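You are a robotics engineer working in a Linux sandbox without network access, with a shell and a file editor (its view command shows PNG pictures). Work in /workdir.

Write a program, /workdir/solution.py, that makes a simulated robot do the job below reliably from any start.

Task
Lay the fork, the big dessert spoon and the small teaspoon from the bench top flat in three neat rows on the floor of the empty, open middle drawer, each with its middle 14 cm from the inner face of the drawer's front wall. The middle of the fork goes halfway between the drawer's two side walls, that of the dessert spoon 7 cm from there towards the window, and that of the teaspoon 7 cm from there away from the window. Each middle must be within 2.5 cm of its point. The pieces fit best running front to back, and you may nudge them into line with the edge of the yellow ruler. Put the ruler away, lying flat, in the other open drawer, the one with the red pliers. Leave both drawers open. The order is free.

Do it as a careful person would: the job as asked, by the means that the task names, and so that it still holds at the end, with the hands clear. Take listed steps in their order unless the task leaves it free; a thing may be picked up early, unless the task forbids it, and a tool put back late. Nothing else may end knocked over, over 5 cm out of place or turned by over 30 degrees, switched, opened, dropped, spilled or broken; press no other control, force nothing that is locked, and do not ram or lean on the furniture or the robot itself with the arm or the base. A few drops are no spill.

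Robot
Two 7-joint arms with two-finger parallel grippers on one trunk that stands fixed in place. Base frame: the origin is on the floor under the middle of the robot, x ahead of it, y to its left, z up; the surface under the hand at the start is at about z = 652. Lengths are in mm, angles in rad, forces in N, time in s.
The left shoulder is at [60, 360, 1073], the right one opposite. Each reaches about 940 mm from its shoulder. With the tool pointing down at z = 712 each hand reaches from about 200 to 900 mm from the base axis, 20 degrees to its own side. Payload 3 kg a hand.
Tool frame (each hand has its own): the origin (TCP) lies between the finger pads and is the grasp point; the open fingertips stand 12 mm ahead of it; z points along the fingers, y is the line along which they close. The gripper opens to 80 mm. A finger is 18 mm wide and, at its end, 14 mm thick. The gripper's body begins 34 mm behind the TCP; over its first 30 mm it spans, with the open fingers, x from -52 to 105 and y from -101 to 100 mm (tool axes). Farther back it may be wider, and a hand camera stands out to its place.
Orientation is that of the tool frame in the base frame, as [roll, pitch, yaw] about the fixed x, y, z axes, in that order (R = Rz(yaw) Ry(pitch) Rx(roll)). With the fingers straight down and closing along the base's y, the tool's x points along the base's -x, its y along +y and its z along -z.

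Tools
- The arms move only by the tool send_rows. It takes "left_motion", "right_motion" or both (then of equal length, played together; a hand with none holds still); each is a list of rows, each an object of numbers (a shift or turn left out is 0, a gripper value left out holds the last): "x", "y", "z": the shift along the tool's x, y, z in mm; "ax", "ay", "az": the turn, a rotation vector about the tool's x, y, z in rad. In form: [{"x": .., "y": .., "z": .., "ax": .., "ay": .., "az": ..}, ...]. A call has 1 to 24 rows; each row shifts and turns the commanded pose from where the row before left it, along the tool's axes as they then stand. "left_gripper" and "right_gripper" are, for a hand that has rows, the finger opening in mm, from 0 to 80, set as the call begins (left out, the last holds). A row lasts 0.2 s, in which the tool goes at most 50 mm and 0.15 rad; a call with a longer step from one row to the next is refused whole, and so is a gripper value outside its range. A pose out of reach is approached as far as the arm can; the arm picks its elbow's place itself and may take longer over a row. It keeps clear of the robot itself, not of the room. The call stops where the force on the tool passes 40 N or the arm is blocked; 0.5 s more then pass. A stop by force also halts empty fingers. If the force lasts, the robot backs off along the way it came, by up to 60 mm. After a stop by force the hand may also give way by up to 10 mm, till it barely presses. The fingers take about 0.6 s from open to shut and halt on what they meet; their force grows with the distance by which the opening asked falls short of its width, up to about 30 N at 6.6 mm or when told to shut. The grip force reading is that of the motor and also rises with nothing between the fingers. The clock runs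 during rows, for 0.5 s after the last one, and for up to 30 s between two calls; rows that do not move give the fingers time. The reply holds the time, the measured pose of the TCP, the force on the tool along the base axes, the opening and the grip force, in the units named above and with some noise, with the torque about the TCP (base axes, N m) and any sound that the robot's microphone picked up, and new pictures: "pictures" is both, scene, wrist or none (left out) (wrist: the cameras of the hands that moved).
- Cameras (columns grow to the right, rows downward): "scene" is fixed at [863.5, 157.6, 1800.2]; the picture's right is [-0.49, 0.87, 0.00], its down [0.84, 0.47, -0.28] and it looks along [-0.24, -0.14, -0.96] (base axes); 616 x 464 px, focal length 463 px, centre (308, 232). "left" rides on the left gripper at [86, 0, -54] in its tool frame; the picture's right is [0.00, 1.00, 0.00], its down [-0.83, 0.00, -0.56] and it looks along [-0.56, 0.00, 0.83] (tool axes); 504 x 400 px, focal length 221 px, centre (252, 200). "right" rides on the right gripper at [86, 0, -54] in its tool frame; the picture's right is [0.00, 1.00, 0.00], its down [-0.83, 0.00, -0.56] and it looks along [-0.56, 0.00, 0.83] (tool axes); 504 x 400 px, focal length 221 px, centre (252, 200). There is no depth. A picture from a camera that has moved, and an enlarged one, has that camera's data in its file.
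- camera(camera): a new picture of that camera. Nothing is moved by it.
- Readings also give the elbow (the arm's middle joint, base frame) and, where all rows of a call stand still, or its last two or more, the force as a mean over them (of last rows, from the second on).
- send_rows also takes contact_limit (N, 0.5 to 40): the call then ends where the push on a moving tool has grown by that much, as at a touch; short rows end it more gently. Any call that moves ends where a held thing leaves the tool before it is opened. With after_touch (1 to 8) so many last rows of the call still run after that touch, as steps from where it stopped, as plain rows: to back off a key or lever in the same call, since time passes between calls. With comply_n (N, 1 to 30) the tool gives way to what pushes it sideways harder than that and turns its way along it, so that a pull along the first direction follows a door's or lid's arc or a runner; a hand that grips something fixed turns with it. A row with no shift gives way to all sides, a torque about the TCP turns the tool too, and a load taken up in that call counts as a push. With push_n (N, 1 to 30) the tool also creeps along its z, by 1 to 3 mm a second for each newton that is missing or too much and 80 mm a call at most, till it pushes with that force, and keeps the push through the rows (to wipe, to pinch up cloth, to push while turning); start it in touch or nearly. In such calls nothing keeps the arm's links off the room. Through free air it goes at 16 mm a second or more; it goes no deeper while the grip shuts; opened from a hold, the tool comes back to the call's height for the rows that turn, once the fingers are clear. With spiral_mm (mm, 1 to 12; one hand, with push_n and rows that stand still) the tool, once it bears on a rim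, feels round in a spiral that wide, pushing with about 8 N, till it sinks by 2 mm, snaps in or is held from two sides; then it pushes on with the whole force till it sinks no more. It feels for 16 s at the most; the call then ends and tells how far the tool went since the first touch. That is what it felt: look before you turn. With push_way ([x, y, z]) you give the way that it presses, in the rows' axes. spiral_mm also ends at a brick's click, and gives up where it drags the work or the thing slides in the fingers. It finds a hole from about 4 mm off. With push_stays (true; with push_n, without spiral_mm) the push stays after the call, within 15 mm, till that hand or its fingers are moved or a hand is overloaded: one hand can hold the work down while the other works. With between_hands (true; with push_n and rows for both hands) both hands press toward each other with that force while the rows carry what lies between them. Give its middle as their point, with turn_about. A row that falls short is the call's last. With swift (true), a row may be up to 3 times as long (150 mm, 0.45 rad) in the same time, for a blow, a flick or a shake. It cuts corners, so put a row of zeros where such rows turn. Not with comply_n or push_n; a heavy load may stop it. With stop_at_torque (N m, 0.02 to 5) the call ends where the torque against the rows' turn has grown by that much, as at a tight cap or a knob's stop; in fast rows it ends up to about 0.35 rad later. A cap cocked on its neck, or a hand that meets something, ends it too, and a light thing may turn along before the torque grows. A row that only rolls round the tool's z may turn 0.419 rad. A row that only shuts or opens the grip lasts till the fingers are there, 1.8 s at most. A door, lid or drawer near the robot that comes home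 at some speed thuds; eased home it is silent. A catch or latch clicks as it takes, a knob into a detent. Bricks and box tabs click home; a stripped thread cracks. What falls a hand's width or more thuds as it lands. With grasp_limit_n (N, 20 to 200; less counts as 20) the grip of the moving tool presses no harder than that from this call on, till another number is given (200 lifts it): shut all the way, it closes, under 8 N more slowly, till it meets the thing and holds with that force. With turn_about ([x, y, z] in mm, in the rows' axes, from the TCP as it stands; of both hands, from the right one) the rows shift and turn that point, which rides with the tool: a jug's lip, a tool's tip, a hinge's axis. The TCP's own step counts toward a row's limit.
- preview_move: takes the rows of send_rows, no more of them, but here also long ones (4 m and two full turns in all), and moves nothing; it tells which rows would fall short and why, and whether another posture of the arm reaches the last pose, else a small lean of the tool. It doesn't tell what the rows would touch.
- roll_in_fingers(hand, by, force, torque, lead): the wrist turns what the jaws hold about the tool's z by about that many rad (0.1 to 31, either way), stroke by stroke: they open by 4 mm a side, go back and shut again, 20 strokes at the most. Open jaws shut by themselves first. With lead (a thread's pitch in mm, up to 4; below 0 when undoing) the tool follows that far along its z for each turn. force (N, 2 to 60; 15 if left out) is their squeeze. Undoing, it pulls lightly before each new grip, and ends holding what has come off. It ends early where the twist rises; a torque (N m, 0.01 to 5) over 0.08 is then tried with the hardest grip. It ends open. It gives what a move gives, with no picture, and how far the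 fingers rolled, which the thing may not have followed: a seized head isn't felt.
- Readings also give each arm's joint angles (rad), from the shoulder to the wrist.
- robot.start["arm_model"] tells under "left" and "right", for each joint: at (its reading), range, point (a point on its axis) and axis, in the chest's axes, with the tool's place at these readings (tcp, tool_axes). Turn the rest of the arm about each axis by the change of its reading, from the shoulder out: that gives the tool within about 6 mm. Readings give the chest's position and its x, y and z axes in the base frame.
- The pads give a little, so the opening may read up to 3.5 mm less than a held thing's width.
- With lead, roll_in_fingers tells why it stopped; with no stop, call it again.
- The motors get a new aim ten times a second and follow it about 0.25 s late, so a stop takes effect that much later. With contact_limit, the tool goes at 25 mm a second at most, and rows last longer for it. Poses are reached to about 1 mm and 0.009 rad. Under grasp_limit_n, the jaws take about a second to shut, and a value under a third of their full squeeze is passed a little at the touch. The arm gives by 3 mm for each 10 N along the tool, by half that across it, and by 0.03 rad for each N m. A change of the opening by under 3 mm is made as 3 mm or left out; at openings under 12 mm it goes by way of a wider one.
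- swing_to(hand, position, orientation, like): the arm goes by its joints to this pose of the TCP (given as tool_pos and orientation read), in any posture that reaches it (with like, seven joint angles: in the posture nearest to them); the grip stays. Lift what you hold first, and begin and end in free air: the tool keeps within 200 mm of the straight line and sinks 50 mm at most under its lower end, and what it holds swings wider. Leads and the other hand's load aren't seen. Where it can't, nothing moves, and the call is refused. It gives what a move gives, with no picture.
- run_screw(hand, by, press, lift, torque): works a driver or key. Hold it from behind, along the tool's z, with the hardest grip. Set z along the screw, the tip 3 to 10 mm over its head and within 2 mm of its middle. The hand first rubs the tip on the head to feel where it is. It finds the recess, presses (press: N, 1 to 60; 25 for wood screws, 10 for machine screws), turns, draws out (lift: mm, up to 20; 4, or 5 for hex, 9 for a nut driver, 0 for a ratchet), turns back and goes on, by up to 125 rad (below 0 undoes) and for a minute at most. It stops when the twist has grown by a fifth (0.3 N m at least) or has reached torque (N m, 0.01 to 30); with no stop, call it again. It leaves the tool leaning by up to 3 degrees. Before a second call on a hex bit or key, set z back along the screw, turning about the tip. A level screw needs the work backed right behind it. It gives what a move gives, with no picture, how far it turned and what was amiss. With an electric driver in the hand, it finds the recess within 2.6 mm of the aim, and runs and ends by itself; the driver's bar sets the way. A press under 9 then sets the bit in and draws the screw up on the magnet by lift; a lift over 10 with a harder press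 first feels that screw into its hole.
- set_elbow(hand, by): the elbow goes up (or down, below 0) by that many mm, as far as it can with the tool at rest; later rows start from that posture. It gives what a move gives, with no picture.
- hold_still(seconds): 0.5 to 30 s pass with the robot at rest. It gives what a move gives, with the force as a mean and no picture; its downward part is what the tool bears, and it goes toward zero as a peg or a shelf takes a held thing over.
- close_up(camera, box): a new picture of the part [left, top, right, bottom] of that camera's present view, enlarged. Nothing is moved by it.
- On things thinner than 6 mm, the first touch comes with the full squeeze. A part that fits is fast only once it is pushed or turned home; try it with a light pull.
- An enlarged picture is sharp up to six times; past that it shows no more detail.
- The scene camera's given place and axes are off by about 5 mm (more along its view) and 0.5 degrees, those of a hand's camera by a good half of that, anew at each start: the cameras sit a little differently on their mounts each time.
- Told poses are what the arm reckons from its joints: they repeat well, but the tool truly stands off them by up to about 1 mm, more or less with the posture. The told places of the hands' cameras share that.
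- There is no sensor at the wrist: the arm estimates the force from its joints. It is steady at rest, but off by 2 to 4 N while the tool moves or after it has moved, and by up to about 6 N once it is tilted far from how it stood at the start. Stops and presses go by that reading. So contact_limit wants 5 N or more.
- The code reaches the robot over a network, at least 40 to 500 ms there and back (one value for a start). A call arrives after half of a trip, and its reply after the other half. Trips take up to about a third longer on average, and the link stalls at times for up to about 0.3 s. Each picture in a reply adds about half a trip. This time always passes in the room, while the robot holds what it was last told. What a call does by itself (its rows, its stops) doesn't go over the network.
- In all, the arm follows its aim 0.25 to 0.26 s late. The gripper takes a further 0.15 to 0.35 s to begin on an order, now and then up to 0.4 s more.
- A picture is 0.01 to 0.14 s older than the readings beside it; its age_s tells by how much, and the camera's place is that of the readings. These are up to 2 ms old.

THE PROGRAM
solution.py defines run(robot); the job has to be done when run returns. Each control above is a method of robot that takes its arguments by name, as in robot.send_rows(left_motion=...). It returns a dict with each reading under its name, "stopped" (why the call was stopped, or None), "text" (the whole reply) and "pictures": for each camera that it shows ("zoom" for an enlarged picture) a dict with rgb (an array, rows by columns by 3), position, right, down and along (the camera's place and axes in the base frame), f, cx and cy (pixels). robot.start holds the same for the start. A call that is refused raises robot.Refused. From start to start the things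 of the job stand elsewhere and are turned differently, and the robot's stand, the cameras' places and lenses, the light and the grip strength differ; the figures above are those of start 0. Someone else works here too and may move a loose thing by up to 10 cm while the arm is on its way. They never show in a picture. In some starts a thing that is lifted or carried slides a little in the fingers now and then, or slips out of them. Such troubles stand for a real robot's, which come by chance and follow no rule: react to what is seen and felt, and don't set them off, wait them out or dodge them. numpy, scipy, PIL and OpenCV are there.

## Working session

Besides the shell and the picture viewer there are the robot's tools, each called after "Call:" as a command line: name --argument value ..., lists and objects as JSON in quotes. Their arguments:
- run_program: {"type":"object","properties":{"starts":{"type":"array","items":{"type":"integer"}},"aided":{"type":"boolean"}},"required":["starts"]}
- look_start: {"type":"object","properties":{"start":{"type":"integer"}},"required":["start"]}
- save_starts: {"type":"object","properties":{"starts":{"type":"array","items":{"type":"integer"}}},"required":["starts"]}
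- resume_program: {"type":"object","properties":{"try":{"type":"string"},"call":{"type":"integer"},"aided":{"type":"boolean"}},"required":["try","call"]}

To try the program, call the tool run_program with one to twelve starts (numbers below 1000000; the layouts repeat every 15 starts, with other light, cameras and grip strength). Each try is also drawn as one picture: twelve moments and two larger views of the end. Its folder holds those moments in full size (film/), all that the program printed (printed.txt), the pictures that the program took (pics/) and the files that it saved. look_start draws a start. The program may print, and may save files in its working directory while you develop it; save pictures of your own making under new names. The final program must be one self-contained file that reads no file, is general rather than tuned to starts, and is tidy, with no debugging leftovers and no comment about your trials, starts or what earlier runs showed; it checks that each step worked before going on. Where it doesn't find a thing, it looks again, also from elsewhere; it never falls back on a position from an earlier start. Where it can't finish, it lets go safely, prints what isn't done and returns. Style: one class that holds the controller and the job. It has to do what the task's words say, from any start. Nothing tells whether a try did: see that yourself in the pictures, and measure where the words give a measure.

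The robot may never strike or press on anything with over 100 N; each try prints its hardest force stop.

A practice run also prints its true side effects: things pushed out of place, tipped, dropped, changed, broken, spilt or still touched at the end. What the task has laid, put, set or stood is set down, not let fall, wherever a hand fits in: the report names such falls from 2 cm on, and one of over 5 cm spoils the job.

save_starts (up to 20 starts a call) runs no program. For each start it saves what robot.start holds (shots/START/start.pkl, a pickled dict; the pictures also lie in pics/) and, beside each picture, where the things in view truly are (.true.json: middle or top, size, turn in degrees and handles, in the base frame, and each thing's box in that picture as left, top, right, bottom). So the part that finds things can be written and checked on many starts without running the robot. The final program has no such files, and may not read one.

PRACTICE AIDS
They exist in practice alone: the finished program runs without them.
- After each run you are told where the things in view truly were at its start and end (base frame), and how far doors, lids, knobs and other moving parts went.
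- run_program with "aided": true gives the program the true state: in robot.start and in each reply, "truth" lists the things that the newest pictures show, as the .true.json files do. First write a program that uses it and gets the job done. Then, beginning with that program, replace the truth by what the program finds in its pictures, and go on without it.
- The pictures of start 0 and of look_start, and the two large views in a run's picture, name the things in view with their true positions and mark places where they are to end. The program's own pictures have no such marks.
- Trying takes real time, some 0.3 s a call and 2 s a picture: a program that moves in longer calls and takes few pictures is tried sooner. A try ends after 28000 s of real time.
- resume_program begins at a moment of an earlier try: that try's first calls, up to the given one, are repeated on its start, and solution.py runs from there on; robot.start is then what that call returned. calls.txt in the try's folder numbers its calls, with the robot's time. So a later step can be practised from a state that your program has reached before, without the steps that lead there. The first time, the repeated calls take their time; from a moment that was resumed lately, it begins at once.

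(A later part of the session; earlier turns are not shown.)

```bash
cd /workdir && cat dev/aid2.py; ls runs | tail -8; cat runs/013_start11/log.txt; echo; cat runs/013_start17/log.txt
```

```text
import pickle, traceback, time
np.set_printoptions(precision=2, suppress=True, linewidth=220)
class Tap:
    def __init__(s, r): s.r=r; s.start=r.start; s.Refused=r.Refused; s.T={}; s.seen=[]; s.upd(r.start)
    def upd(s,rep):
        if rep.get('truth'):
            s.seen=[t['name'] for t in rep['truth']]
            for t in rep['truth']: s.T[t['name']]=t
        return rep
    def __getattr__(s,k): return lambda **kw: s.upd(getattr(s.r,k)(**kw))
def fmt(x):
    if isinstance(x,SimpleNamespace): return {k:fmt(v) for k,v in vars(x).items()}
    if isinstance(x,(float,np.floating,np.ndarray)): return np.round(np.asarray(x,float),2).tolist()
    if isinstance(x,np.bool_): return bool(x)
    if isinstance(x,(tuple,list)): return [fmt(v) for v in x]
    if isinstance(x,dict): return {k:fmt(v) for k,v in x.items()}
    return x
class Dev(Job):
    def __init__(s,r):
        super().__init__(Tap(r)); s.data=[]; s.label='survey'; s.log=open('log.txt','w')
        G=globals()
        for fn in ('track','camera_offset','fit_furniture'):
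            def w(*a,_f=G[fn],_n=fn):
                o=_f(*a); s.note('   ',_n,o); return o
            G[fn]=w
        def ba(options,_f=G['best_assignment']):
            s.note('    options',[[o[0] for o in opt[1:3]] for opt in options]); return _f(options)
        G['best_assignment']=ba
        for m in ('approach','pick','plan_set_down','plan_drag','carry','lay','drag','touch_down','still_there','fit_room'):
            def w(*a,_f=getattr(s,m),_m=m):
                o=_f(*a); s.note(' ',_m,o,*( [s.width(HANDS[a[0]])] if _m in('pick','carry') else [])); return o
            setattr(s,m,w)
    def note(s,*a): print(f"{s.readings['t']:.0f}",*[fmt(x) for x in a],file=s.log,flush=True)
    def send(s,hand,rows,opening=None,**o):
        st=super().send(hand,rows,opening,**o)
        if st and 'changed by' not in st: s.note('  STOP',st[:100],s.pose(hand))
        return st
    def move(s,hand,*t,**o):
        ok=super().move(hand,*t,**o)
        if not ok and 'contact_limit' not in o: s.note('  MISS',s.pose(hand),np.array(t[-1]),s.readings['text'][-300:] if not s.readings['stopped'] else '')
        return ok
    def picture(s,hand,region=None):
        out=super().picture(hand,region); p=dict(out[0]); p['png']=cv2.imencode('.png',p.pop('rgb'))[1]
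        s.data.append(dict(label=s.label,cam=hand,pic=p,truth=dict(s.robot.T),seen=list(s.robot.seen),pose={hand:out[1:]},shift=s.camera_shift.get(hand),bench=None if s.bench is None else s.bench.copy(),drawers={k:v.copy() for k,v in s.drawers.items()},t=s.readings['t'],things={k:v.copy() for k,v in s.things.items()}))
        return out
    def err(s,n):
        t=s.robot.T.get(n)
        if n not in s.things: return f'{n}: unknown'+(f" true {t['centre']}" if t and n in s.robot.seen else '')
        p=s.things[n]
        if t is None or n not in s.robot.seen: return f'{n}: {p.round(2)}'
        tp=np.array([*t['centre'],np.radians(t['yaw'])]); e=to_local(tp,p[:3]); dy=np.degrees(wrap(2*(p[3]-tp[3]))/2 if n=='ruler' else wrap(p[3]-tp[3]))
        return f"{n}: {p.round(2)} err {e[0]:.0f} {e[1]:.0f} {dy:.0f}d t{t['tilt']}"+(' BAD' if np.hypot(*e[:2])>9 or abs(dy)>5 or abs(e[2])>25 else '')
    def look(s,hand,on_bench,station):
        s.label='look'; super().look(hand,on_bench,station); s.note('  look',len(s.data)-1,'bench' if on_bench else 'drawer',*[s.err(n)+' |' for n in HANDS if HANDS[n]==hand])
    def still_there(s,n):
        s.label='look'; o=super().still_there(n); s.note('  low',len(s.data)-1,s.err(n)); return o
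    def handle(s,n): s.note('=====',n); super().handle(n)
    def put_back(s,h):
        if s.taken_from is not None: s.note('  PUT_BACK',s.width(h))
        super().put_back(h)
def run(robot):
    j=Dev(robot)
    try: j.run()
    except Exception: j.note(traceback.format_exc()); print(traceback.format_exc()[-600:])
    pickle.dump(j.data,open('data.pkl','wb'))
007_start0
008_start13
009_start13
010_start13
011_start13
012_start13
013_start11
013_start17
9     camera_offset [[-4.25, 2.0, 1.5], 0.65]
9     camera_offset [[-2.0, 1.25, -0.75], 0.75]
9     fit_furniture [[649.5, 0.0, 801.52, 0.0], 0.69]
9     fit_furniture [[382.02, -268.8, 653.52, 0.0], 0.62]
9     fit_furniture [[384.38, 198.84, 653.52, 0.0], 0.68]
9   fit_room True
15     options [[0.27, 0.27], [0.32, 0.03], [0.21]]
15   look 4 bench fork: [778.27 212.79 801.52  -0.18] err -2 -2 -1d t0 | dessert spoon: [798.3  298.08 801.52   0.26] err -1 -2 -0d t0 | teaspoon: [797.62  92.77 801.52  -0.34] err 2 -2 0d t0 |
15 ===== fork
19     track [[778.67, 215.0, 801.52, -0.16], 0.53, -0.02]
19   low 5 fork: [778.67 215.   801.52  -0.16] err -2 1 1d t0
19   still_there True
21   approach {'place': [778.67, 215.0, 801.52, -0.16], 'pose': [774.73, 215.64, 813.82, -0.16, 0.0], 'opening': 29.5, 'width': 5.5, 'deep': False, 'grip': [-4.0, 0.0, 0.0], 'lift': 32}
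26   touch_down -1.72
29   pick True 6.5
29   plan_set_down [524.38, 198.92, 651.8, 0.0]
33   carry True 6.5
38   touch_down 0.0
39   lay True
42     options [[0.37, 0.37], [], []]
42   look 6 drawer fork: [527.87 196.02 651.8   -0.01] err -0 -3 -1d t0 | dessert spoon: [798.3  298.08 799.8    0.26] err -1 -2 -0d t0 | teaspoon: [797.62  92.77 799.8   -0.34] err 2 -2 0d t0 |
42 ===== dessert spoon
47     track [[797.86, 299.78, 799.8, 0.27], 0.75, -0.29]
47   low 7 dessert spoon: [797.86 299.78 799.8    0.27] err -1 0 0d t0
47   still_there True
49   approach {'place': [797.86, 299.78, 799.8, 0.27], 'pose': [797.86, 299.78, 812.1, 0.27, 0.0], 'opening': 30.1, 'width': 6.1, 'deep': False, 'grip': [0.0, 0.0, 0.0], 'lift': 32}
53   touch_down -0.1
56   pick True 6.5
56   plan_set_down [524.34, 268.92, 651.7, 0.0]
61   carry True 6.5
66   touch_down 0.0
67   lay True
70     options [[0.49, 0.49], [0.37, 0.1], []]
70   look 8 drawer fork: [525.07 196.34 651.7   -0.  ] err -3 -3 -0d t0 | dessert spoon: [525.07 265.7  651.7    0.01] err -1 -3 1d t0 | teaspoon: [797.62  92.77 799.7   -0.34] err 2 -2 0d t0 |
70 ===== teaspoon
74     track [[798.04, 93.95, 799.7, -0.33], 0.86, -0.55]
74   low 9 teaspoon: [798.04  93.95 799.7   -0.33] err 2 -0 1d t0
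74   still_there True
76   approach {'place': [798.04, 93.95, 799.7, -0.33], 'pose': [788.59, 97.2, 812.0, -0.33, 0.0], 'opening': 29.18, 'width': 5.18, 'deep': False, 'grip': [-10.0, 0.0, 0.0], 'lift': 32}
81   touch_down 0.3
84   pick True 5.3
84   plan_set_down [524.42, 128.92, 652.0, 0.0]
89   carry True 5.3
93   touch_down 0.0
95   lay True
98     options [[0.46, 0.46], [0.49, 0.11], [0.31, 0.06]]
98   look 10 drawer fork: [526.46 196.19 652.     0.  ] err -2 -3 0d t0 | dessert spoon: [525.46 265.56 652.     0.  ] err -1 -3 0d t0 | teaspoon: [519.46 126.06 652.    -0.  ] err -3 -2 -0d t0 |
103     options [[0.28, 0.28]]
103   look 11 bench ruler: [ 773.41 -237.84  800.      1.79] err -2 1 -0d t0 |
103 ===== ruler
108     track [[774.39, -237.62, 800.0, 1.79], 0.77, -0.07]
108   low 12 ruler: [ 774.39 -237.62  800.      1.79] err -2 -0 -0d t0
108   still_there True
110   approach {'place': [774.39, -237.62, 800.0, 1.79], 'pose': [774.39, -237.62, 812.3, -1.35, 0.0], 'opening': 58.0, 'width': 34.0, 'deep': False, 'grip': [0.0, 3.14, 0.0], 'lift': 1.5}
115   touch_down 0.2
117   pick True 32.7
117   plan_set_down [684.66, -268.62, 800.2, 3.14]
122   carry True 32.7
123   lay True
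126     options [[0.28, 0.28]]
126   look 13 bench ruler: [ 681.56 -270.02  800.2    -3.15] err 1 1 -0d t0 |
126 ===== ruler
129     track [[681.56, -268.77, 800.2, -3.15], 0.83, -0.12]
129   low 14 ruler: [ 681.56 -268.77  800.2    -3.15] err 1 -0 -0d t0
129   still_there True
131   approach {'place': [681.56, -268.77, 800.2, -3.15], 'pose': [629.57, -268.38, 812.5, -0.01, 0.0], 'opening': 58.0, 'width': 34.0, 'deep': True, 'grip': [52.0, 3.14, 0.0], 'lift': 32}
136   touch_down 0.2
139   pick True 33.1
139   plan_set_down [520.02, -268.72, 652.2, 1.57]
146   carry True 32.9
150   touch_down -0.1
152   lay True
157     options [[0.26, 0.24]]
157   look 15 drawer ruler: [ 519.45 -272.15  652.2     1.57] err -2 1 0d t0 |

7     camera_offset [[-0.25, 0.25, 1.25], 0.69]
7     camera_offset [[5.0, 0.0, 0.0], 0.76]
7     fit_furniture [[649.14, 0.0, 798.48, -0.0], 0.76]
7     fit_furniture [[379.47, -266.33, 650.48, -0.0], 0.66]
7     fit_furniture [[381.74, 196.56, 650.48, -0.0], 0.67]
7   fit_room True
12     options [[0.3, 0.02], [0.31, 0.31], [0.2]]
12   look 4 bench fork: [778.29 181.17 798.48  -0.19] err -2 1 -1d t0 | dessert spoon: [798.99 272.12 798.48   0.26] err 1 2 -0d t0 | teaspoon: [781.08  68.79 798.48  -0.36] err 1 -1 -1d t0 |
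12 ===== fork
16     track [[777.77, 178.47, 798.48, -0.18], 0.61, -0.1]
16   low 5 fork: [777.77 178.47 798.48  -0.18] err -2 -2 -1d t0
16   still_there True
18   approach {'place': [777.77, 178.47, 798.48, -0.18], 'pose': [773.84, 179.21, 810.78, -0.18, 0.0], 'opening': 29.5, 'width': 5.5, 'deep': False, 'grip': [-4.0, 0.0, 0.0], 'lift': 32}
23   touch_down 2.12
26   pick True 6.8
26   plan_set_down [521.74, 196.21, 652.6, -0.0]
31   carry True 6.8
35   touch_down -0.5
37   lay True
40     options [[0.34, 0.34], [], []]
40   look 6 drawer fork: [521.69 196.43 652.6    0.  ] err -2 0 0d t0 | dessert spoon: [798.99 272.12 800.6    0.26] err 1 2 -0d t0 | teaspoon: [781.08  68.79 800.6   -0.36] err 1 -1 -1d t0 |
40 ===== dessert spoon
44     track [[799.57, 269.95, 800.6, 0.26], 0.77, -0.33]
44   low 7 dessert spoon: [799.57 269.95 800.6    0.26] err 1 -0 0d t0
44   still_there True
46   approach {'place': [799.57, 269.95, 800.6, 0.26], 'pose': [799.57, 269.95, 812.9, 0.26, 0.0], 'opening': 30.1, 'width': 6.1, 'deep': False, 'grip': [0.0, 0.0, 0.0], 'lift': 32}
50   touch_down -0.3
53   pick True 6.9
53   plan_set_down [521.92, 266.21, 652.3, -0.0]
55   STOP stopped in row 4 (left hand): the held thing left the tool; the commanded pose is now the measured o [709.7, 266.0, 844.5, -0.0, 0.0]
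55   MISS [709.7, 266.0, 844.5, -0.0, 0.0] [709.8, 265.74, 844.6, -0.0, 0.0] 
55   carry False 0.0
55   lay False
55   PUT_BACK 0.0
57     options [[], [0.31, 0.31], [0.41]]
57   look 8 bench fork: [521.69 196.43 652.3    0.  ] err -2 0 0d t0 | dessert spoon: [717.29 268.28 800.3    0.02] err -1 1 0d t0 | teaspoon: [778.21  68.   800.3   -0.34] err -1 -2 0d t0 |
57 ===== dessert spoon
61     track [[717.36, 265.28, 800.3, 0.02], 0.75, -0.35]
61   low 9 dessert spoon: [717.36 265.28 800.3    0.02] err -1 -2 0d t0
61   still_there True
63   approach {'place': [717.36, 265.28, 800.3, 0.02], 'pose': [717.36, 265.28, 812.6, 0.02, 0.0], 'opening': 30.1, 'width': 6.1, 'deep': False, 'grip': [0.0, 0.0, 0.0], 'lift': 32}
67   touch_down 0.3
70   pick True 6.8
70   plan_set_down [521.92, 266.21, 652.6, -0.0]
75   carry True 6.8
79   touch_down -0.2
80   lay True
83     options [[0.46, 0.45], [0.36, 0.36], []]
83   look 10 drawer fork: [520.98 196.34 652.6   -0.02] err -3 0 -1d t0 | dessert spoon: [522.01 265.1  652.6   -0.01] err -2 -2 -1d t2 | teaspoon: [778.21  68.   800.6   -0.34] err -1 -2 0d t0 |
83 ===== teaspoon
87     track [[778.65, 69.17, 800.6, -0.33], 0.85, -0.56]
87   low 11 teaspoon: [778.65  69.17 800.6   -0.33] err -1 -1 1d t0
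87   still_there True
89   approach {'place': [778.65, 69.17, 800.6, -0.33], 'pose': [776.76, 69.82, 812.9, -0.33, 0.0], 'opening': 28.66, 'width': 4.66, 'deep': False, 'grip': [-2.0, 0.0, 0.0], 'lift': 32}
93   touch_down 0.0
96   pick True 5.5
96   plan_set_down [521.57, 126.21, 652.6, -0.0]
101   carry True 5.3
105   touch_down -0.2
107   lay True
110     options [[0.46, 0.46], [0.48, 0.08], [0.35, 0.05]]
110   look 12 drawer fork: [521.09 196.88 652.6    0.  ] err -3 1 0d t0 | dessert spoon: [522.09 265.33 652.6   -0.01] err -2 -1 -1d t4 | teaspoon: [517.08 126.58 652.6   -0.  ] err -3 1 -0d t2 |
115     options [[0.33, 0.32]]
115   look 13 bench ruler: [ 753.63 -224.99  800.6    -1.85] err -3 2 -0d t0 |
115 ===== ruler
119     track [[755.79, -225.62, 800.6, -1.85], 0.45, 0.1]
119   low 14 ruler: [ 755.79 -225.62  800.6    -1.85] err -3 -1 -0d t0
119   still_there False
119   approach None
124     options [[0.34, 0.33]]
124   look 15 bench ruler: [ 753.85 -224.34  800.6    -1.85] err -2 2 0d t0 |
124 ===== ruler
128     track [[755.78, -224.89, 800.6, -1.85], 0.45, 0.09]
128   low 16 ruler: [ 755.78 -224.89  800.6    -1.85] err -2 -0 -0d t0
128   still_there True
130   approach {'place': [755.78, -224.89, 800.6, -1.85], 'pose': [755.78, -224.89, 812.9, 1.29, 0.0], 'opening': 58.0, 'width': 34.0, 'deep': False, 'grip': [0.0, 3.14, 0.0], 'lift': 1.5}
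134   touch_down -0.4
137   pick True 33.0
137   plan_set_down [683.47, -267.09, 800.2, 3.14]
141   carry True 33.0
142   lay True
145     options [[0.3, 0.3]]
145   look 17 bench ruler: [ 682.63 -268.62  800.2    -3.15] err -2 -2 -0d t0 |
145 ===== ruler
148     track [[682.63, -267.37, 800.2, -3.15], 0.72, 0.06]
148   low 18 ruler: [ 682.63 -267.37  800.2    -3.15] err -2 -0 -0d t0
148   still_there False
148   approach None
151     options [[0.32, 0.32]]
151   look 19 bench ruler: [ 681.94 -269.27  800.2     3.13] err -3 -2 -0d t0 |
151 ===== ruler
154     track [[681.96, -267.02, 800.2, 3.13], 0.7, 0.06]
154   low 20 ruler: [ 681.96 -267.02  800.2     3.13] err -3 -0 -0d t0
154   still_there True
156   approach {'place': [681.96, -267.02, 800.2, 3.13], 'pose': [629.96, -266.64, 812.5, -0.01, 0.0], 'opening': 58.0, 'width': 34.0, 'deep': True, 'grip': [52.0, 3.14, 0.0], 'lift': 32}
161   touch_down -0.3
164   pick True 33.4
164   plan_set_down [517.47, -266.67, 652.2, 1.57]
171   carry True 33.4
176   touch_down -0.3
177   lay True
182     options [[0.31, 0.31]]
182   look 21 drawer ruler: [ 515.22 -273.47  652.2    -1.58] err 2 -3 -0d t0 |
```

Call:
run_program --starts '[15,16,18,19,20,21,22,23]' --aided true

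```text
start 15: the program ran to its end; ended at 210 s after 119 calls; force stops 0; side effects: none; picture: runs/014_start15/film.png
truly, at the start (base frame, mm): fork middle [774.0, 236.0, 811.0], turned -10.0 degrees; silverware drawer inside top [540.0, 250.0, 652.0], turned -90.0 degrees; dessert spoon middle [800.0, 347.0, 809.0], turned 15.0 degrees; teaspoon middle [792.0, 143.0, 807.0], turned -20.0 degrees; ruler middle [806.0, -168.0, 801.0], turned -104.0 degrees; tool drawer inside top [540.0, -215.0, 652.0], turned -90.0 degrees; silverware drawer middle [525.0, 250.0, 674.0], slid to 330.0 (shut 0.0, open 330.0); tool drawer middle [525.0, -215.0, 674.0], slid to 330.0 (shut 0.0, open 330.0); pliers middle [437.0, -122.0, 660.0], turned -86.0 degrees
truly, at the end (base frame, mm): fork middle [529.0, 252.0, 663.0], turned 0.0 degrees; silverware drawer inside top [540.0, 250.0, 652.0], turned -90.0 degrees; dessert spoon middle [526.0, 323.0, 661.0], turned 0.0 degrees; teaspoon middle [524.0, 182.0, 659.0], turned 0.0 degrees; ruler middle [524.0, -217.0, 653.0], turned -90.0 degrees; tool drawer inside top [540.0, -215.0, 652.0], turned -90.0 degrees; tool drawer middle [525.0, -215.0, 674.0], slid to 330.0 (shut 0.0, open 330.0); silverware drawer middle [525.0, 250.0, 674.0], slid to 330.0 (shut 0.0, open 330.0); pliers middle [437.0, -122.0, 660.0], turned -86.0 degrees; punch pin middle [900.0, -410.0, 873.0], slid to 0.0 (shut 0.0, open 16.0); punch lever middle [925.0, -410.0, 1048.0], turned to -0.0 degrees (shut 0.0, open 80.0)
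truly, parts that move: silverware drawer slides from 0 (shut) to 330 (open) mm: 330 at the start, 330 to 330 on the way, 330 at the end; tool drawer slides from 0 (shut) to 330 (open) mm: 330 at the start, 330 to 330 on the way, 330 at the end; silver blank length turns from 0 (shut) to 75 (open) degrees: 0 at the start, 0 to 0 on the way, 0 at the end; silver blank length turns from 0 (shut) to 75 (open) degrees: 0 at the start, 0 to 0 on the way, 0 at the end; silver blank length turns from 0 (shut) to 75 (open) degrees: 0 at the start, 0 to 0 on the way, 0 at the end; silver blank length turns from 0 (shut) to 75 (open) degrees: 0 at the start, 0 to 0 on the way, 0 at the end; silver blank length turns from 0 (shut) to 75 (open) degrees: 0 at the start, 0 to 0 on the way, 0 at the end; silver blank length turns from 0 (shut) to 75 (open) degrees: 0 at the start, 0 to 0 on the way, 0 at the end

start 16: the program ran to its end; ended at 140 s after 87 calls; force stops 0; side effects: none; picture: runs/014_start16/film.png
truly, at the start (base frame, mm): fork middle [783.0, 161.0, 811.0], turned -10.0 degrees; silverware drawer inside top [540.0, 200.0, 652.0], turned -90.0 degrees; dessert spoon middle [800.0, 280.0, 809.0], turned 15.0 degrees; teaspoon middle [790.0, 60.0, 807.0], turned -20.0 degrees; ruler middle [798.0, -165.0, 801.0], turned -130.0 degrees; tool drawer inside top [540.0, -265.0, 652.0], turned -90.0 degrees; silverware drawer middle [525.0, 200.0, 674.0], slid to 330.0 (shut 0.0, open 330.0); tool drawer middle [525.0, -265.0, 674.0], slid to 330.0 (shut 0.0, open 330.0); pliers middle [437.0, -172.0, 660.0], turned -86.0 degrees
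truly, at the end (base frame, mm): fork middle [523.0, 196.0, 663.0], turned 0.0 degrees; silverware drawer inside top [540.0, 200.0, 652.0], turned -90.0 degrees; dessert spoon middle [522.0, 266.0, 661.0], turned 0.0 degrees; teaspoon middle [522.0, 126.0, 659.0], turned 0.0 degrees; ruler middle [518.0, -263.0, 653.0], turned -90.0 degrees; tool drawer inside top [540.0, -265.0, 652.0], turned -90.0 degrees; tool drawer middle [525.0, -265.0, 674.0], slid to 330.0 (shut 0.0, open 330.0); silverware drawer middle [525.0, 200.0, 674.0], slid to 330.0 (shut 0.0, open 330.0); pliers middle [437.0, -172.0, 660.0], turned -86.0 degrees; punch pin middle [900.0, -460.0, 873.0], slid to 0.0 (shut 0.0, open 16.0); punch lever middle [925.0, -460.0, 1048.0], turned to -0.0 degrees (shut 0.0, open 80.0)
truly, parts that move: silverware drawer slides from 0 (shut) to 330 (open) mm: 330 at the start, 330 to 330 on the way, 330 at the end; tool drawer slides from 0 (shut) to 330 (open) mm: 330 at the start, 330 to 330 on the way, 330 at the end; silver blank length turns from 0 (shut) to 75 (open) degrees: 0 at the start, 0 to 0 on the way, 0 at the end; silver blank length turns from 0 (shut) to 75 (open) degrees: 0 at the start, 0 to 0 on the way, 0 at the end; silver blank length turns from 0 (shut) to 75 (open) degrees: 0 at the start, 0 to 0 on the way, 0 at the end; punch pin slides from 0 (shut) to 16 (open) mm: 0 at the start, 0 to 0 on the way, 0 at the end; punch lever turns from 0 (shut) to 80 (open) degrees: -0 at the start, -0 to -0 on the way, -0 at the end

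start 18: the program ran to its end; ended at 178 s after 107 calls; force stops 0; side effects: none; picture: runs/014_start18/film.png
truly, at the start (base frame, mm): fork middle [776.0, 142.0, 811.0], turned -10.0 degrees; silverware drawer inside top [540.0, 150.0, 652.0], turned -90.0 degrees; dessert spoon middle [763.0, 270.0, 809.0], turned 15.0 degrees; teaspoon middle [737.0, 56.0, 807.0], turned -20.0 degrees; ruler middle [774.0, -385.0, 801.0], turned -68.0 degrees; tool drawer inside top [540.0, -315.0, 652.0], turned -90.0 degrees; silverware drawer middle [525.0, 150.0, 674.0], slid to 330.0 (shut 0.0, open 330.0); tool drawer middle [525.0, -315.0, 674.0], slid to 330.0 (shut 0.0, open 330.0); pliers middle [437.0, -222.0, 660.0], turned -86.0 degrees; punch lever middle [925.0, -510.0, 1048.0], turned to -0.0 degrees (shut 0.0, open 80.0)
truly, at the end (base frame, mm): fork middle [524.0, 145.0, 663.0], turned 0.0 degrees; silverware drawer inside top [540.0, 150.0, 652.0], turned -90.0 degrees; dessert spoon middle [523.0, 215.0, 661.0], turned -1.0 degrees; teaspoon middle [523.0, 75.0, 659.0], turned 0.0 degrees; ruler middle [521.0, -314.0, 653.0], turned 89.0 degrees; tool drawer inside top [542.0, -315.0, 652.0], turned -90.0 degrees; tool drawer middle [527.0, -315.0, 674.0], slid to 328.0 (shut 0.0, open 330.0); silverware drawer middle [525.0, 150.0, 674.0], slid to 330.0 (shut 0.0, open 330.0); pliers middle [439.0, -222.0, 660.0], turned -86.0 degrees; punch pin middle [900.0, -510.0, 873.0], slid to 0.0 (shut 0.0, open 16.0); punch lever middle [925.0, -510.0, 1048.0], turned to -0.0 degrees (shut 0.0, open 80.0)
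truly, parts that move: silverware drawer slides from 0 (shut) to 330 (open) mm: 330 at the start, 330 to 330 on the way, 330 at the end; tool drawer slides from 0 (shut) to 330 (open) mm: 330 at the start, 328 to 330 on the way, 328 at the end; punch lever turns from 0 (shut) to 80 (open) degrees: -0 at the start, -0 to -0 on the way, -0 at the end; silver blank length turns from 0 (shut) to 75 (open) degrees: 0 at the start, 0 to 0 on the way, 0 at the end; punch pin slides from 0 (shut) to 16 (open) mm: 0 at the start, 0 to 0 on the way, 0 at the end

start 19: the program ran to its end; ended at 154 s after 87 calls; force stops 0; side effects: none; picture: runs/014_start19/film.png
truly, at the start (base frame, mm): fork middle [786.0, 202.0, 811.0], turned -10.0 degrees; silverware drawer inside top [540.0, 200.0, 652.0], turned -90.0 degrees; dessert spoon middle [780.0, 300.0, 809.0], turned 15.0 degrees; teaspoon middle [730.0, 93.0, 807.0], turned -20.0 degrees; ruler middle [750.0, -127.0, 801.0], turned -145.0 degrees; tool drawer inside top [540.0, -265.0, 652.0], turned -90.0 degrees; tool drawer middle [525.0, -265.0, 674.0], slid to 330.0 (shut 0.0, open 330.0); pliers middle [437.0, -172.0, 660.0], turned -86.0 degrees; silverware drawer middle [525.0, 200.0, 674.0], slid to 330.0 (shut 0.0, open 330.0)
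truly, at the end (base frame, mm): fork middle [528.0, 197.0, 663.0], turned 0.0 degrees; silverware drawer inside top [540.0, 200.0, 652.0], turned -90.0 degrees; dessert spoon middle [526.0, 267.0, 661.0], turned -1.0 degrees; teaspoon middle [525.0, 127.0, 659.0], turned 0.0 degrees; ruler middle [519.0, -266.0, 653.0], turned -90.0 degrees; tool drawer inside top [540.0, -265.0, 652.0], turned -90.0 degrees; tool drawer middle [525.0, -265.0, 674.0], slid to 330.0 (shut 0.0, open 330.0); silverware drawer middle [525.0, 200.0, 674.0], slid to 330.0 (shut 0.0, open 330.0); pliers middle [437.0, -172.0, 660.0], turned -86.0 degrees; punch pin middle [900.0, -460.0, 873.0], slid to 0.0 (shut 0.0, open 16.0); punch lever middle [925.0, -460.0, 1048.0], turned to -0.0 degrees (shut 0.0, open 80.0)
truly, parts that move: tool drawer slides from 0 (shut) to 330 (open) mm: 330 at the start, 330 to 330 on the way, 330 at the end; silverware drawer slides from 0 (shut) to 330 (open) mm: 330 at the start, 330 to 330 on the way, 330 at the end; punch lever turns from 0 (shut) to 80 (open) degrees: -0 at the start, -0 to -0 on the way, -0 at the end; silver blank length turns from 0 (shut) to 75 (open) degrees: 0 at the start, 0 to 0 on the way, 0 at the end; silver blank length turns from 0 (shut) to 75 (open) degrees: 0 at the start, 0 to 0 on the way, 0 at the end; silver blank length turns from 0 (shut) to 75 (open) degrees: 0 at the start, 0 to 0 on the way, 0 at the end; silver blank length turns from 0 (shut) to 75 (open) degrees: 0 at the start, 0 to 0 on the way, 0 at the end; punch pin slides from 0 (shut) to 16 (open) mm: 0 at the start, 0 to 0 on the way, 0 at the end

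start 20: the program ran to its end; ended at 214 s after 122 calls; force stops 0; side effects: silver dessert spoon was dropped, not set down; picture: runs/014_start20/film.png
truly, at the start (base frame, mm): fork middle [761.0, 264.0, 811.0], turned -10.0 degrees; silverware drawer inside top [540.0, 250.0, 652.0], turned -90.0 degrees; dessert spoon middle [780.0, 350.0, 809.0], turned 15.0 degrees; teaspoon middle [788.0, 145.0, 807.0], turned -20.0 degrees; ruler middle [737.0, -169.0, 801.0], turned 136.0 degrees; tool drawer inside top [540.0, -215.0, 652.0], turned -90.0 degrees; pliers middle [437.0, -122.0, 660.0], turned -86.0 degrees; tool drawer middle [525.0, -215.0, 674.0], slid to 330.0 (shut 0.0, open 330.0); silverware drawer middle [525.0, 250.0, 674.0], slid to 330.0 (shut 0.0, open 330.0)
truly, at the end (base frame, mm): fork middle [528.0, 245.0, 663.0], turned 0.0 degrees; silverware drawer inside top [540.0, 250.0, 652.0], turned -90.0 degrees; dessert spoon middle [652.0, 344.0, 662.0], turned 169.0 degrees; teaspoon middle [522.0, 176.0, 659.0], turned 0.0 degrees; ruler middle [520.0, -222.0, 653.0], turned 90.0 degrees; tool drawer inside top [540.0, -215.0, 652.0], turned -90.0 degrees; tool drawer middle [525.0, -215.0, 674.0], slid to 330.0 (shut 0.0, open 330.0); silverware drawer middle [525.0, 250.0, 674.0], slid to 329.9 (shut 0.0, open 330.0); pliers middle [437.0, -122.0, 660.0], turned -86.0 degrees; punch pin middle [900.0, -410.0, 873.0], slid to 0.0 (shut 0.0, open 16.0); punch lever middle [925.0, -410.0, 1048.0], turned to -0.0 degrees (shut 0.0, open 80.0)
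truly, parts that move: tool drawer slides from 0 (shut) to 330 (open) mm: 330 at the start, 330 to 330 on the way, 330 at the end; silverware drawer slides from 0 (shut) to 330 (open) mm: 330 at the start, 329.9 to 330 on the way, 329.9 at the end; silver blank length turns from 0 (shut) to 75 (open) degrees: 0 at the start, 0 to 0 on the way, 0 at the end; silver blank length turns from 0 (shut) to 75 (open) degrees: 0 at the start, 0 to 0 on the way, 0 at the end; silver blank length turns from 0 (shut) to 75 (open) degrees: 0 at the start, 0 to 0 on the way, 0 at the end; punch pin slides from 0 (shut) to 16 (open) mm: 0 at the start, 0 to 0 on the way, 0 at the end; punch lever turns from 0 (shut) to 80 (open) degrees: -0 at the start, -0 to -0 on the way, -0 at the end
Not done: the dessert spoon is not set down in its place.

start 21: the program ran to its end; ended at 201 s after 122 calls; force stops 0; side effects: ruler tipped; ruler was dropped, not set down; ruler doesn't lie flat; ruler was let fall 14 cm into its place; picture: runs/014_start21/film.png
truly, at the start (base frame, mm): fork middle [761.0, 176.0, 811.0], turned -10.0 degrees; silverware drawer inside top [540.0, 200.0, 652.0], turned -90.0 degrees; dessert spoon middle [802.0, 282.0, 809.0], turned 15.0 degrees; teaspoon middle [753.0, 95.0, 807.0], turned -20.0 degrees; ruler middle [708.0, -231.0, 801.0], turned -90.0 degrees; tool drawer inside top [540.0, -265.0, 652.0], turned -90.0 degrees; punch lever middle [925.0, -460.0, 1048.0], turned to -0.0 degrees (shut 0.0, open 80.0); punch pin middle [900.0, -460.0, 873.0], slid to 0.0 (shut 0.0, open 16.0); silverware drawer middle [525.0, 200.0, 674.0], slid to 330.0 (shut 0.0, open 330.0); tool drawer middle [525.0, -265.0, 674.0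], slid to 330.0 (shut 0.0, open 330.0)
truly, at the end (base frame, mm): fork middle [527.0, 197.0, 663.0], turned 0.0 degrees; silverware drawer inside top [540.0, 200.0, 652.0], turned -90.0 degrees; dessert spoon middle [525.0, 266.0, 661.0], turned -1.0 degrees; teaspoon middle [524.0, 127.0, 659.0], turned 3.0 degrees; ruler middle [593.0, -201.0, 694.0], turned -90.0 degrees; tool drawer inside top [540.0, -265.0, 652.0], turned -90.0 degrees; wall lamp switch middle [520.0, -605.0, 1125.0], turned to 25.0 degrees (shut -25.0, open 25.0); tool drawer middle [525.0, -265.0, 674.0], slid to 330.0 (shut 0.0, open 330.0); silverware drawer middle [525.0, 200.0, 674.0], slid to 330.0 (shut 0.0, open 330.0); pliers middle [437.0, -172.0, 660.0], turned -86.0 degrees; punch pin middle [900.0, -460.0, 873.0], slid to 0.0 (shut 0.0, open 16.0)
truly, parts that move: punch lever turns from 0 (shut) to 80 (open) degrees: -0 at the start, -0 to -0 on the way, -0 at the end; punch pin slides from 0 (shut) to 16 (open) mm: 0 at the start, 0 to 0 on the way, 0 at the end; silverware drawer slides from 0 (shut) to 330 (open) mm: 330 at the start, 330 to 330 on the way, 330 at the end; tool drawer slides from 0 (shut) to 330 (open) mm: 330 at the start, 330 to 330 on the way, 330 at the end; wall lamp switch turns from -25 (shut) to 25 (open) degrees: 25 at the start, 25 to 25 on the way, 25 at the end; silver blank length turns from 0 (shut) to 75 (open) degrees: 0 at the start, 0 to 0 on the way, 0 at the end; silver blank length turns from 0 (shut) to 75 (open) degrees: 0 at the start, 0 to 0 on the way, 0 at the end; silver blank length turns from 0 (shut) to 75 (open) degrees: 0 at the start, 0 to 0 on the way, 0 at the end
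Not done: the ruler is not set down in its place.

start 22: the program ran to its end; ended at 142 s after 87 calls; force stops 0; side effects: none; picture: runs/014_start22/film.png
truly, at the start (base frame, mm): fork middle [766.0, 174.0, 811.0], turned -10.0 degrees; silverware drawer inside top [540.0, 200.0, 652.0], turned -90.0 degrees; dessert spoon middle [780.0, 300.0, 809.0], turned 15.0 degrees; teaspoon middle [734.0, 68.0, 807.0], turned -20.0 degrees; ruler middle [764.0, -230.0, 801.0], turned -53.0 degrees; tool drawer inside top [540.0, -265.0, 652.0], turned -90.0 degrees; tool drawer middle [525.0, -265.0, 674.0], slid to 330.0 (shut 0.0, open 330.0); pliers middle [437.0, -172.0, 660.0], turned -86.0 degrees; silverware drawer middle [525.0, 200.0, 674.0], slid to 330.0 (shut 0.0, open 330.0)
truly, at the end (base frame, mm): fork middle [526.0, 198.0, 663.0], turned 0.0 degrees; silverware drawer inside top [540.0, 200.0, 652.0], turned -90.0 degrees; dessert spoon middle [521.0, 268.0, 661.0], turned 0.0 degrees; teaspoon middle [515.0, 129.0, 659.0], turned 0.0 degrees; ruler middle [520.0, -271.0, 653.0], turned -90.0 degrees; tool drawer inside top [540.0, -265.0, 652.0], turned -90.0 degrees; tool drawer middle [525.0, -265.0, 674.0], slid to 330.0 (shut 0.0, open 330.0); silverware drawer middle [525.0, 200.0, 674.0], slid to 330.0 (shut 0.0, open 330.0); pliers middle [437.0, -172.0, 660.0], turned -86.0 degrees; punch pin middle [900.0, -460.0, 873.0], slid to 0.0 (shut 0.0, open 16.0)
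truly, parts that move: tool drawer slides from 0 (shut) to 330 (open) mm: 330 at the start, 330 to 330 on the way, 330 at the end; silverware drawer slides from 0 (shut) to 330 (open) mm: 330 at the start, 330 to 330 on the way, 330 at the end; punch pin slides from 0 (shut) to 16 (open) mm: 0 at the start, 0 to 0 on the way, 0 at the end

start 23: the program ran to its end; ended at 182 s after 103 calls; force stops 0; side effects: none; picture: runs/014_start23/film.png
truly, at the start (base frame, mm): fork middle [716.0, 184.0, 811.0], turned -10.0 degrees; silverware drawer inside top [490.0, 200.0, 652.0], turned -90.0 degrees; dessert spoon middle [713.0, 315.0, 809.0], turned 15.0 degrees; teaspoon middle [697.0, 93.0, 807.0], turned -20.0 degrees; ruler middle [704.0, -140.0, 801.0], turned -113.0 degrees; tool drawer inside top [490.0, -265.0, 652.0], turned -90.0 degrees; silverware drawer middle [475.0, 200.0, 674.0], slid to 330.0 (shut 0.0, open 330.0); pliers middle [387.0, -171.0, 660.0], turned -86.0 degrees
truly, at the end (base frame, mm): fork middle [478.0, 200.0, 663.0], turned 0.0 degrees; silverware drawer inside top [490.0, 200.0, 652.0], turned -90.0 degrees; dessert spoon middle [470.0, 270.0, 661.0], turned 0.0 degrees; teaspoon middle [472.0, 130.0, 659.0], turned 0.0 degrees; ruler middle [471.0, -268.0, 653.0], turned 90.0 degrees; tool drawer inside top [491.0, -265.0, 652.0], turned -90.0 degrees; tool drawer middle [476.0, -265.0, 674.0], slid to 329.4 (shut 0.0, open 330.0); silverware drawer middle [475.0, 200.0, 674.0], slid to 330.0 (shut 0.0, open 330.0); pliers middle [388.0, -171.0, 660.0], turned -86.0 degrees; punch pin middle [850.0, -460.0, 873.0], slid to 0.0 (shut 0.0, open 16.0); punch lever middle [875.0, -460.0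, 1048.0], turned to -0.0 degrees (shut 0.0, open 80.0)
truly, parts that move: silverware drawer slides from 0 (shut) to 330 (open) mm: 330 at the start, 330 to 330 on the way, 330 at the end; tool drawer slides from 0 (shut) to 330 (open) mm: 330 at the start, 329.4 to 330 on the way, 329.4 at the end; punch lever turns from 0 (shut) to 80 (open) degrees: -0 at the start, -0 to -0 on the way, -0 at the end; punch pin slides from 0 (shut) to 16 (open) mm: 0 at the start, 0 to 0 on the way, 0 at the end
```

```bash
cd /workdir && grep -v options runs/014_start20/log.txt | cut -c1-260 | sed -n 7,200p | awk '/===== ruler/{exit} {print}'
```

```text
15   look 4 bench fork: [759.79 263.97 800.52  -0.18] err -1 -0 -1d t0 | dessert spoon: [781.54 349.66 800.52   0.26] err 1 -1 -0d t0 | teaspoon: [790.71 141.78 800.52  -0.33] err 4 -2 1d t0 |
15 ===== fork
19     track [[759.79, 263.97, 800.52, -0.18], 0.67, -0.2]
19   low 5 fork: [759.79 263.97 800.52  -0.18] err -1 -0 -0d t0
19   still_there True
22   approach {'place': [759.79, 263.97, 800.52, -0.18], 'pose': [755.86, 264.69, 812.82, -0.18, 0.0], 'opening': 29.5, 'width': 5.5, 'deep': False, 'grip': [-4.0, 0.0, 0.0], 'lift': 32}
26   touch_down -0.42
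29   pick True 6.2
29   plan_set_down [527.24, 245.44, 652.1, -0.01]
34   carry True 6.2
38   touch_down -0.1
40   lay True
43   look 6 drawer fork: [528.41 244.02 652.1    0.  ] err 0 -1 0d t0 | dessert spoon: [781.54 349.66 800.1    0.26] err 1 -1 -0d t0 | teaspoon: [790.71 141.78 800.1   -0.33] err 4 -2 1d t0 |
43 ===== dessert spoon
48     track [[780.87, 351.81, 800.1, 0.33], 0.03, 0.09]
48   low 7 dessert spoon: [780.87 351.81 800.1    0.33] err 30 66 4d t0 BAD
48   still_there False
48   approach None
51   look 8 bench fork: [528.41 244.02 652.1    0.  ] err 0 -1 0d t0 | dessert spoon: [770.51 279.87 800.1    0.26] err 1 -1 0d t0 | teaspoon: [790.73 140.93 800.1   -0.35] err 4 -3 0d t0 |
51 ===== dessert spoon
55     track [[770.32, 280.6, 800.1, 0.28], 0.65, -0.17]
55   low 9 dessert spoon: [770.32 280.6  800.1    0.28] err 1 0 1d t0
55   still_there True
57   approach {'place': [770.32, 280.6, 800.1, 0.28], 'pose': [770.32, 280.6, 812.4, 0.28, 0.0], 'opening': 30.1, 'width': 6.1, 'deep': False, 'grip': [0.0, 0.0, 0.0], 'lift': 32}
61   touch_down 0.2
65   STOP stopped in row 3 (left hand): the held thing left the tool; the commanded pose is now the measured o [770.0, 281.0, 844.3, 0.29, 0.0]
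65   MISS [770.0, 281.0, 844.3, 0.29, 0.0] [770.5, 280.7, 844.6, 0.28, 0.0] 
65   pick False 0.0
65   PUT_BACK 0.0
68   look 10 bench fork: [528.41 244.02 652.3    0.  ] err 0 -1 0d t0 | dessert spoon: [767.4  278.12 800.3    0.26] err 1 -2 -1d t0 | teaspoon: [791.53 141.5  800.3   -0.35] err 5 -2 0d t0 |
68 ===== dessert spoon
72     track [[766.88, 280.05, 800.3, 0.29], 0.65, -0.19]
72   low 11 dessert spoon: [766.88 280.05 800.3    0.29] err 1 -0 1d t0
72   still_there True
74   approach {'place': [766.88, 280.05, 800.3, 0.29], 'pose': [766.88, 280.05, 812.6, 0.29, 0.0], 'opening': 30.1, 'width': 6.1, 'deep': False, 'grip': [0.0, 0.0, 0.0], 'lift': 32}
79   touch_down 0.0
82   pick True 6.4
82   plan_set_down [527.64, 315.44, 652.3, -0.01]
86   STOP stopped in row 5 (left hand): the held thing left the tool; the commanded pose is now the measured o [576.8, 315.3, 845.7, -0.01, -0.0]
86   MISS [576.8, 315.3, 845.7, -0.01, -0.0] [527.64, 315.44, 696.6, -0.01, 0.0] 
86   carry False 0.0
86   lay False
86   PUT_BACK 0.0
88   look 12 drawer fork: [527.74 244.27 652.3   -0.02] err -0 -1 -1d t0 | dessert spoon: [649.55 340.49 652.3    2.95] err 2 3 0d t177 | teaspoon: [791.53 141.5  800.3   -0.35] err 5 -2 0d t0 |
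88 ===== teaspoon
93     track [[791.79, 142.2, 800.3, -0.34], 0.86, -0.54]
93   low 13 teaspoon: [791.79 142.2  800.3   -0.34] err 5 -1 0d t0
93   still_there True
95   approach {'place': [791.79, 142.2, 800.3, -0.34], 'pose': [789.91, 142.87, 812.6, -0.34, 0.0], 'opening': 28.66, 'width': 4.66, 'deep': False, 'grip': [-2.0, 0.0, 0.0], 'lift': 32}
99   touch_down 0.1
102   pick True 4.8
102   plan_set_down [526.85, 175.44, 652.4, -0.01]
107   carry True 4.8
112   touch_down -0.2
114   lay True
117   look 14 drawer fork: [531.3  243.02 652.4    0.  ] err 3 -2 0d t0 | dessert spoon: [652.1  341.84 652.4    3.  ] err -1 2 3d t177 | teaspoon: [522.29 175.88 652.4    0.  ] err 0 -0 0d t0 |
117 ===== dessert spoon
117   plan_drag None
117   drag False
121   look 15 drawer fork: [527.54 243.65 652.4    0.01] err -0 -1 1d t0 | dessert spoon: [651.18 336.44 652.4    3.  ] err -1 8 3d t177 | teaspoon: [522.53 174.26 652.4    0.01] err 1 -2 1d t0 |
121 ===== dessert spoon
121   plan_drag None
121   drag False
125   look 16 drawer fork: [528.65 243.79 652.4    0.01] err 1 -1 1d t0 | dessert spoon: [653.14 338.55 652.4    2.96] err -2 5 0d t177 | teaspoon: [523.64 174.45 652.4    0.  ] err 2 -2 0d t0 |
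125 ===== dessert spoon
125   plan_drag None
125   drag False
129   look 17 drawer fork: [531.   242.95 652.4   -0.  ] err 3 -2 -0d t0 | dessert spoon: unknown true [652.0, 344.0, 662.0] | teaspoon: [522.97 175.53 652.4    0.01] err 1 -0 1d t0 |
133   look 18 bench fork: [531.   242.95 652.4   -0.  ] err 3 -2 -0d t0 | dessert spoon: unknown true [652.0, 344.0, 662.0] | teaspoon: [522.97 175.53 652.4    0.01] err 1 -0 1d t0 |
136   look 19 drawer fork: [528.65 244.87 652.4   -0.  ] err 1 -0 -0d t0 | dessert spoon: [649.94 341.97 652.4    2.97] err 2 2 1d t177 | teaspoon: [524.68 175.48 652.4   -0.02] err 3 -1 -1d t0 |
136 ===== dessert spoon
136   plan_drag None
136   drag False
140   look 20 drawer fork: [530.6  243.04 652.4   -0.  ] err 3 -2 -0d t0 | dessert spoon: unknown true [652.0, 344.0, 662.0] | teaspoon: [522.57 175.92 652.4    0.  ] err 1 -0 0d t0 |
144   look 21 bench fork: [530.6  243.04 652.4   -0.  ] err 3 -2 -0d t0 | dessert spoon: unknown true [652.0, 344.0, 662.0] | teaspoon: [522.57 175.92 652.4    0.  ] err 1 -0 0d t0 |
147   look 22 drawer fork: [529.35 245.02 652.4   -0.  ] err 1 0 -0d t0 | dessert spoon: [650.25 342.15 652.4    2.97] err 1 2 1d t177 | teaspoon: [523.31 173.4  652.4   -0.01] err 1 -3 -0d t0 |
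147 ===== dessert spoon
147   plan_drag None
147   drag False
151   look 23 drawer fork: [528.34 245.12 652.4   -0.  ] err 0 0 -0d t0 | dessert spoon: [649.14 340.71 652.4    2.95] err 2 4 0d t177 | teaspoon: [524.42 175.37 652.4   -0.02] err 2 -1 -1d t0 |
157   look 24 bench ruler: [ 735.42 -170.91  800.4     2.39] err -0 2 1d t0 |
```

```bash
cd /workdir && grep -v options runs/014_start21/log.txt | cut -c1-260 | awk '/===== ruler/{p=1} p{print}'
```

```text
118 ===== ruler
123     track [[708.16, -231.85, 800.15, 1.57], 0.5, 0.14]
123   low 16 ruler: [ 708.16 -231.85  800.15    1.57] err 1 0 0d t0
123   still_there False
123   approach None
128   look 17 bench ruler: [ 706.59 -232.26  800.15   -1.57] err 1 -1 0d t0 |
128 ===== ruler
134     track [[707.84, -232.26, 800.15, -1.57], 0.77, -0.04]
134   low 18 ruler: [ 707.84 -232.26  800.15   -1.57] err 1 -0 0d t0
134   still_there True
135   approach {'place': [707.84, -232.26, 800.15, -1.57], 'pose': [707.84, -232.26, 812.45, -1.57, 0.0], 'opening': 58.0, 'width': 34.0, 'deep': False, 'grip': [0.0, 0.0, 0.0], 'lift': 1.5}
140   touch_down 0.35
142   pick True 33.0
142   plan_set_down [685.39, -268.94, 800.5, 0.0]
146   carry True 33.0
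148   lay True
151   look 19 bench ruler: [ 681.63 -269.52  800.5    -3.14] err -1 -2 0d t0 |
151 ===== ruler
154     track [[681.63, -268.52, 800.5, -3.14], 0.83, -0.0]
154   low 20 ruler: [ 681.63 -268.52  800.5    -3.14] err -1 -1 -0d t0
154   still_there True
155   approach {'place': [681.63, -268.52, 800.5, -3.14], 'pose': [633.63, -268.4, 812.8, -0.0, 0.0], 'opening': 58.0, 'width': 34.0, 'deep': True, 'grip': [48.0, 3.14, 0.0], 'lift': 32}
160   touch_down -0.2
163   pick True 33.3
163   plan_set_down [518.75, -269.24, 652.5, 1.57]
169   STOP stopped in row 7 (right hand): the held thing left the tool; the commanded pose is now the measured  [527.6, -220.1, 844.3, -1.57, -0.0]
169   MISS [527.6, -220.1, 844.3, -1.57, -0.0] [518.66, -221.24, 696.8, -1.57, 0.0] 
169   carry False 0.0
169   lay False
169   PUT_BACK 0.0
174   look 21 drawer ruler: [ 611.42 -195.17  652.5     1.44] err -6 18 -7d t165 BAD |
174 ===== ruler
174   plan_drag None
174   drag False
177   look 22 drawer ruler: [ 610.89 -195.14  652.5     1.44] err -6 18 -7d t165 BAD |
177 ===== ruler
177   plan_drag None
177   drag False
180   look 23 drawer ruler: [ 608.28 -196.36  652.5     1.45] err -5 15 -7d t165 BAD |
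180 ===== ruler
180   plan_drag None
180   drag False
184   look 24 drawer ruler: [ 608.56 -196.58  652.5     1.45] err -4 16 -7d t165 BAD |
184 ===== ruler
184   plan_drag None
184   drag False
188   look 25 drawer ruler: [ 600.86 -194.95  652.5     1.51] err -6 8 -3d t165 BAD |
188 ===== ruler
188   plan_drag [[600.64, -287.09, 666.91, -0.06, 0.3], [534.5, -346.93, 666.91, -0.06, 0.3]]
195   touch_down 21.09
195   drag False
198   look 26 drawer ruler: [ 601.05 -194.65  652.5     1.51] err -6 8 -3d t165 BAD |
```

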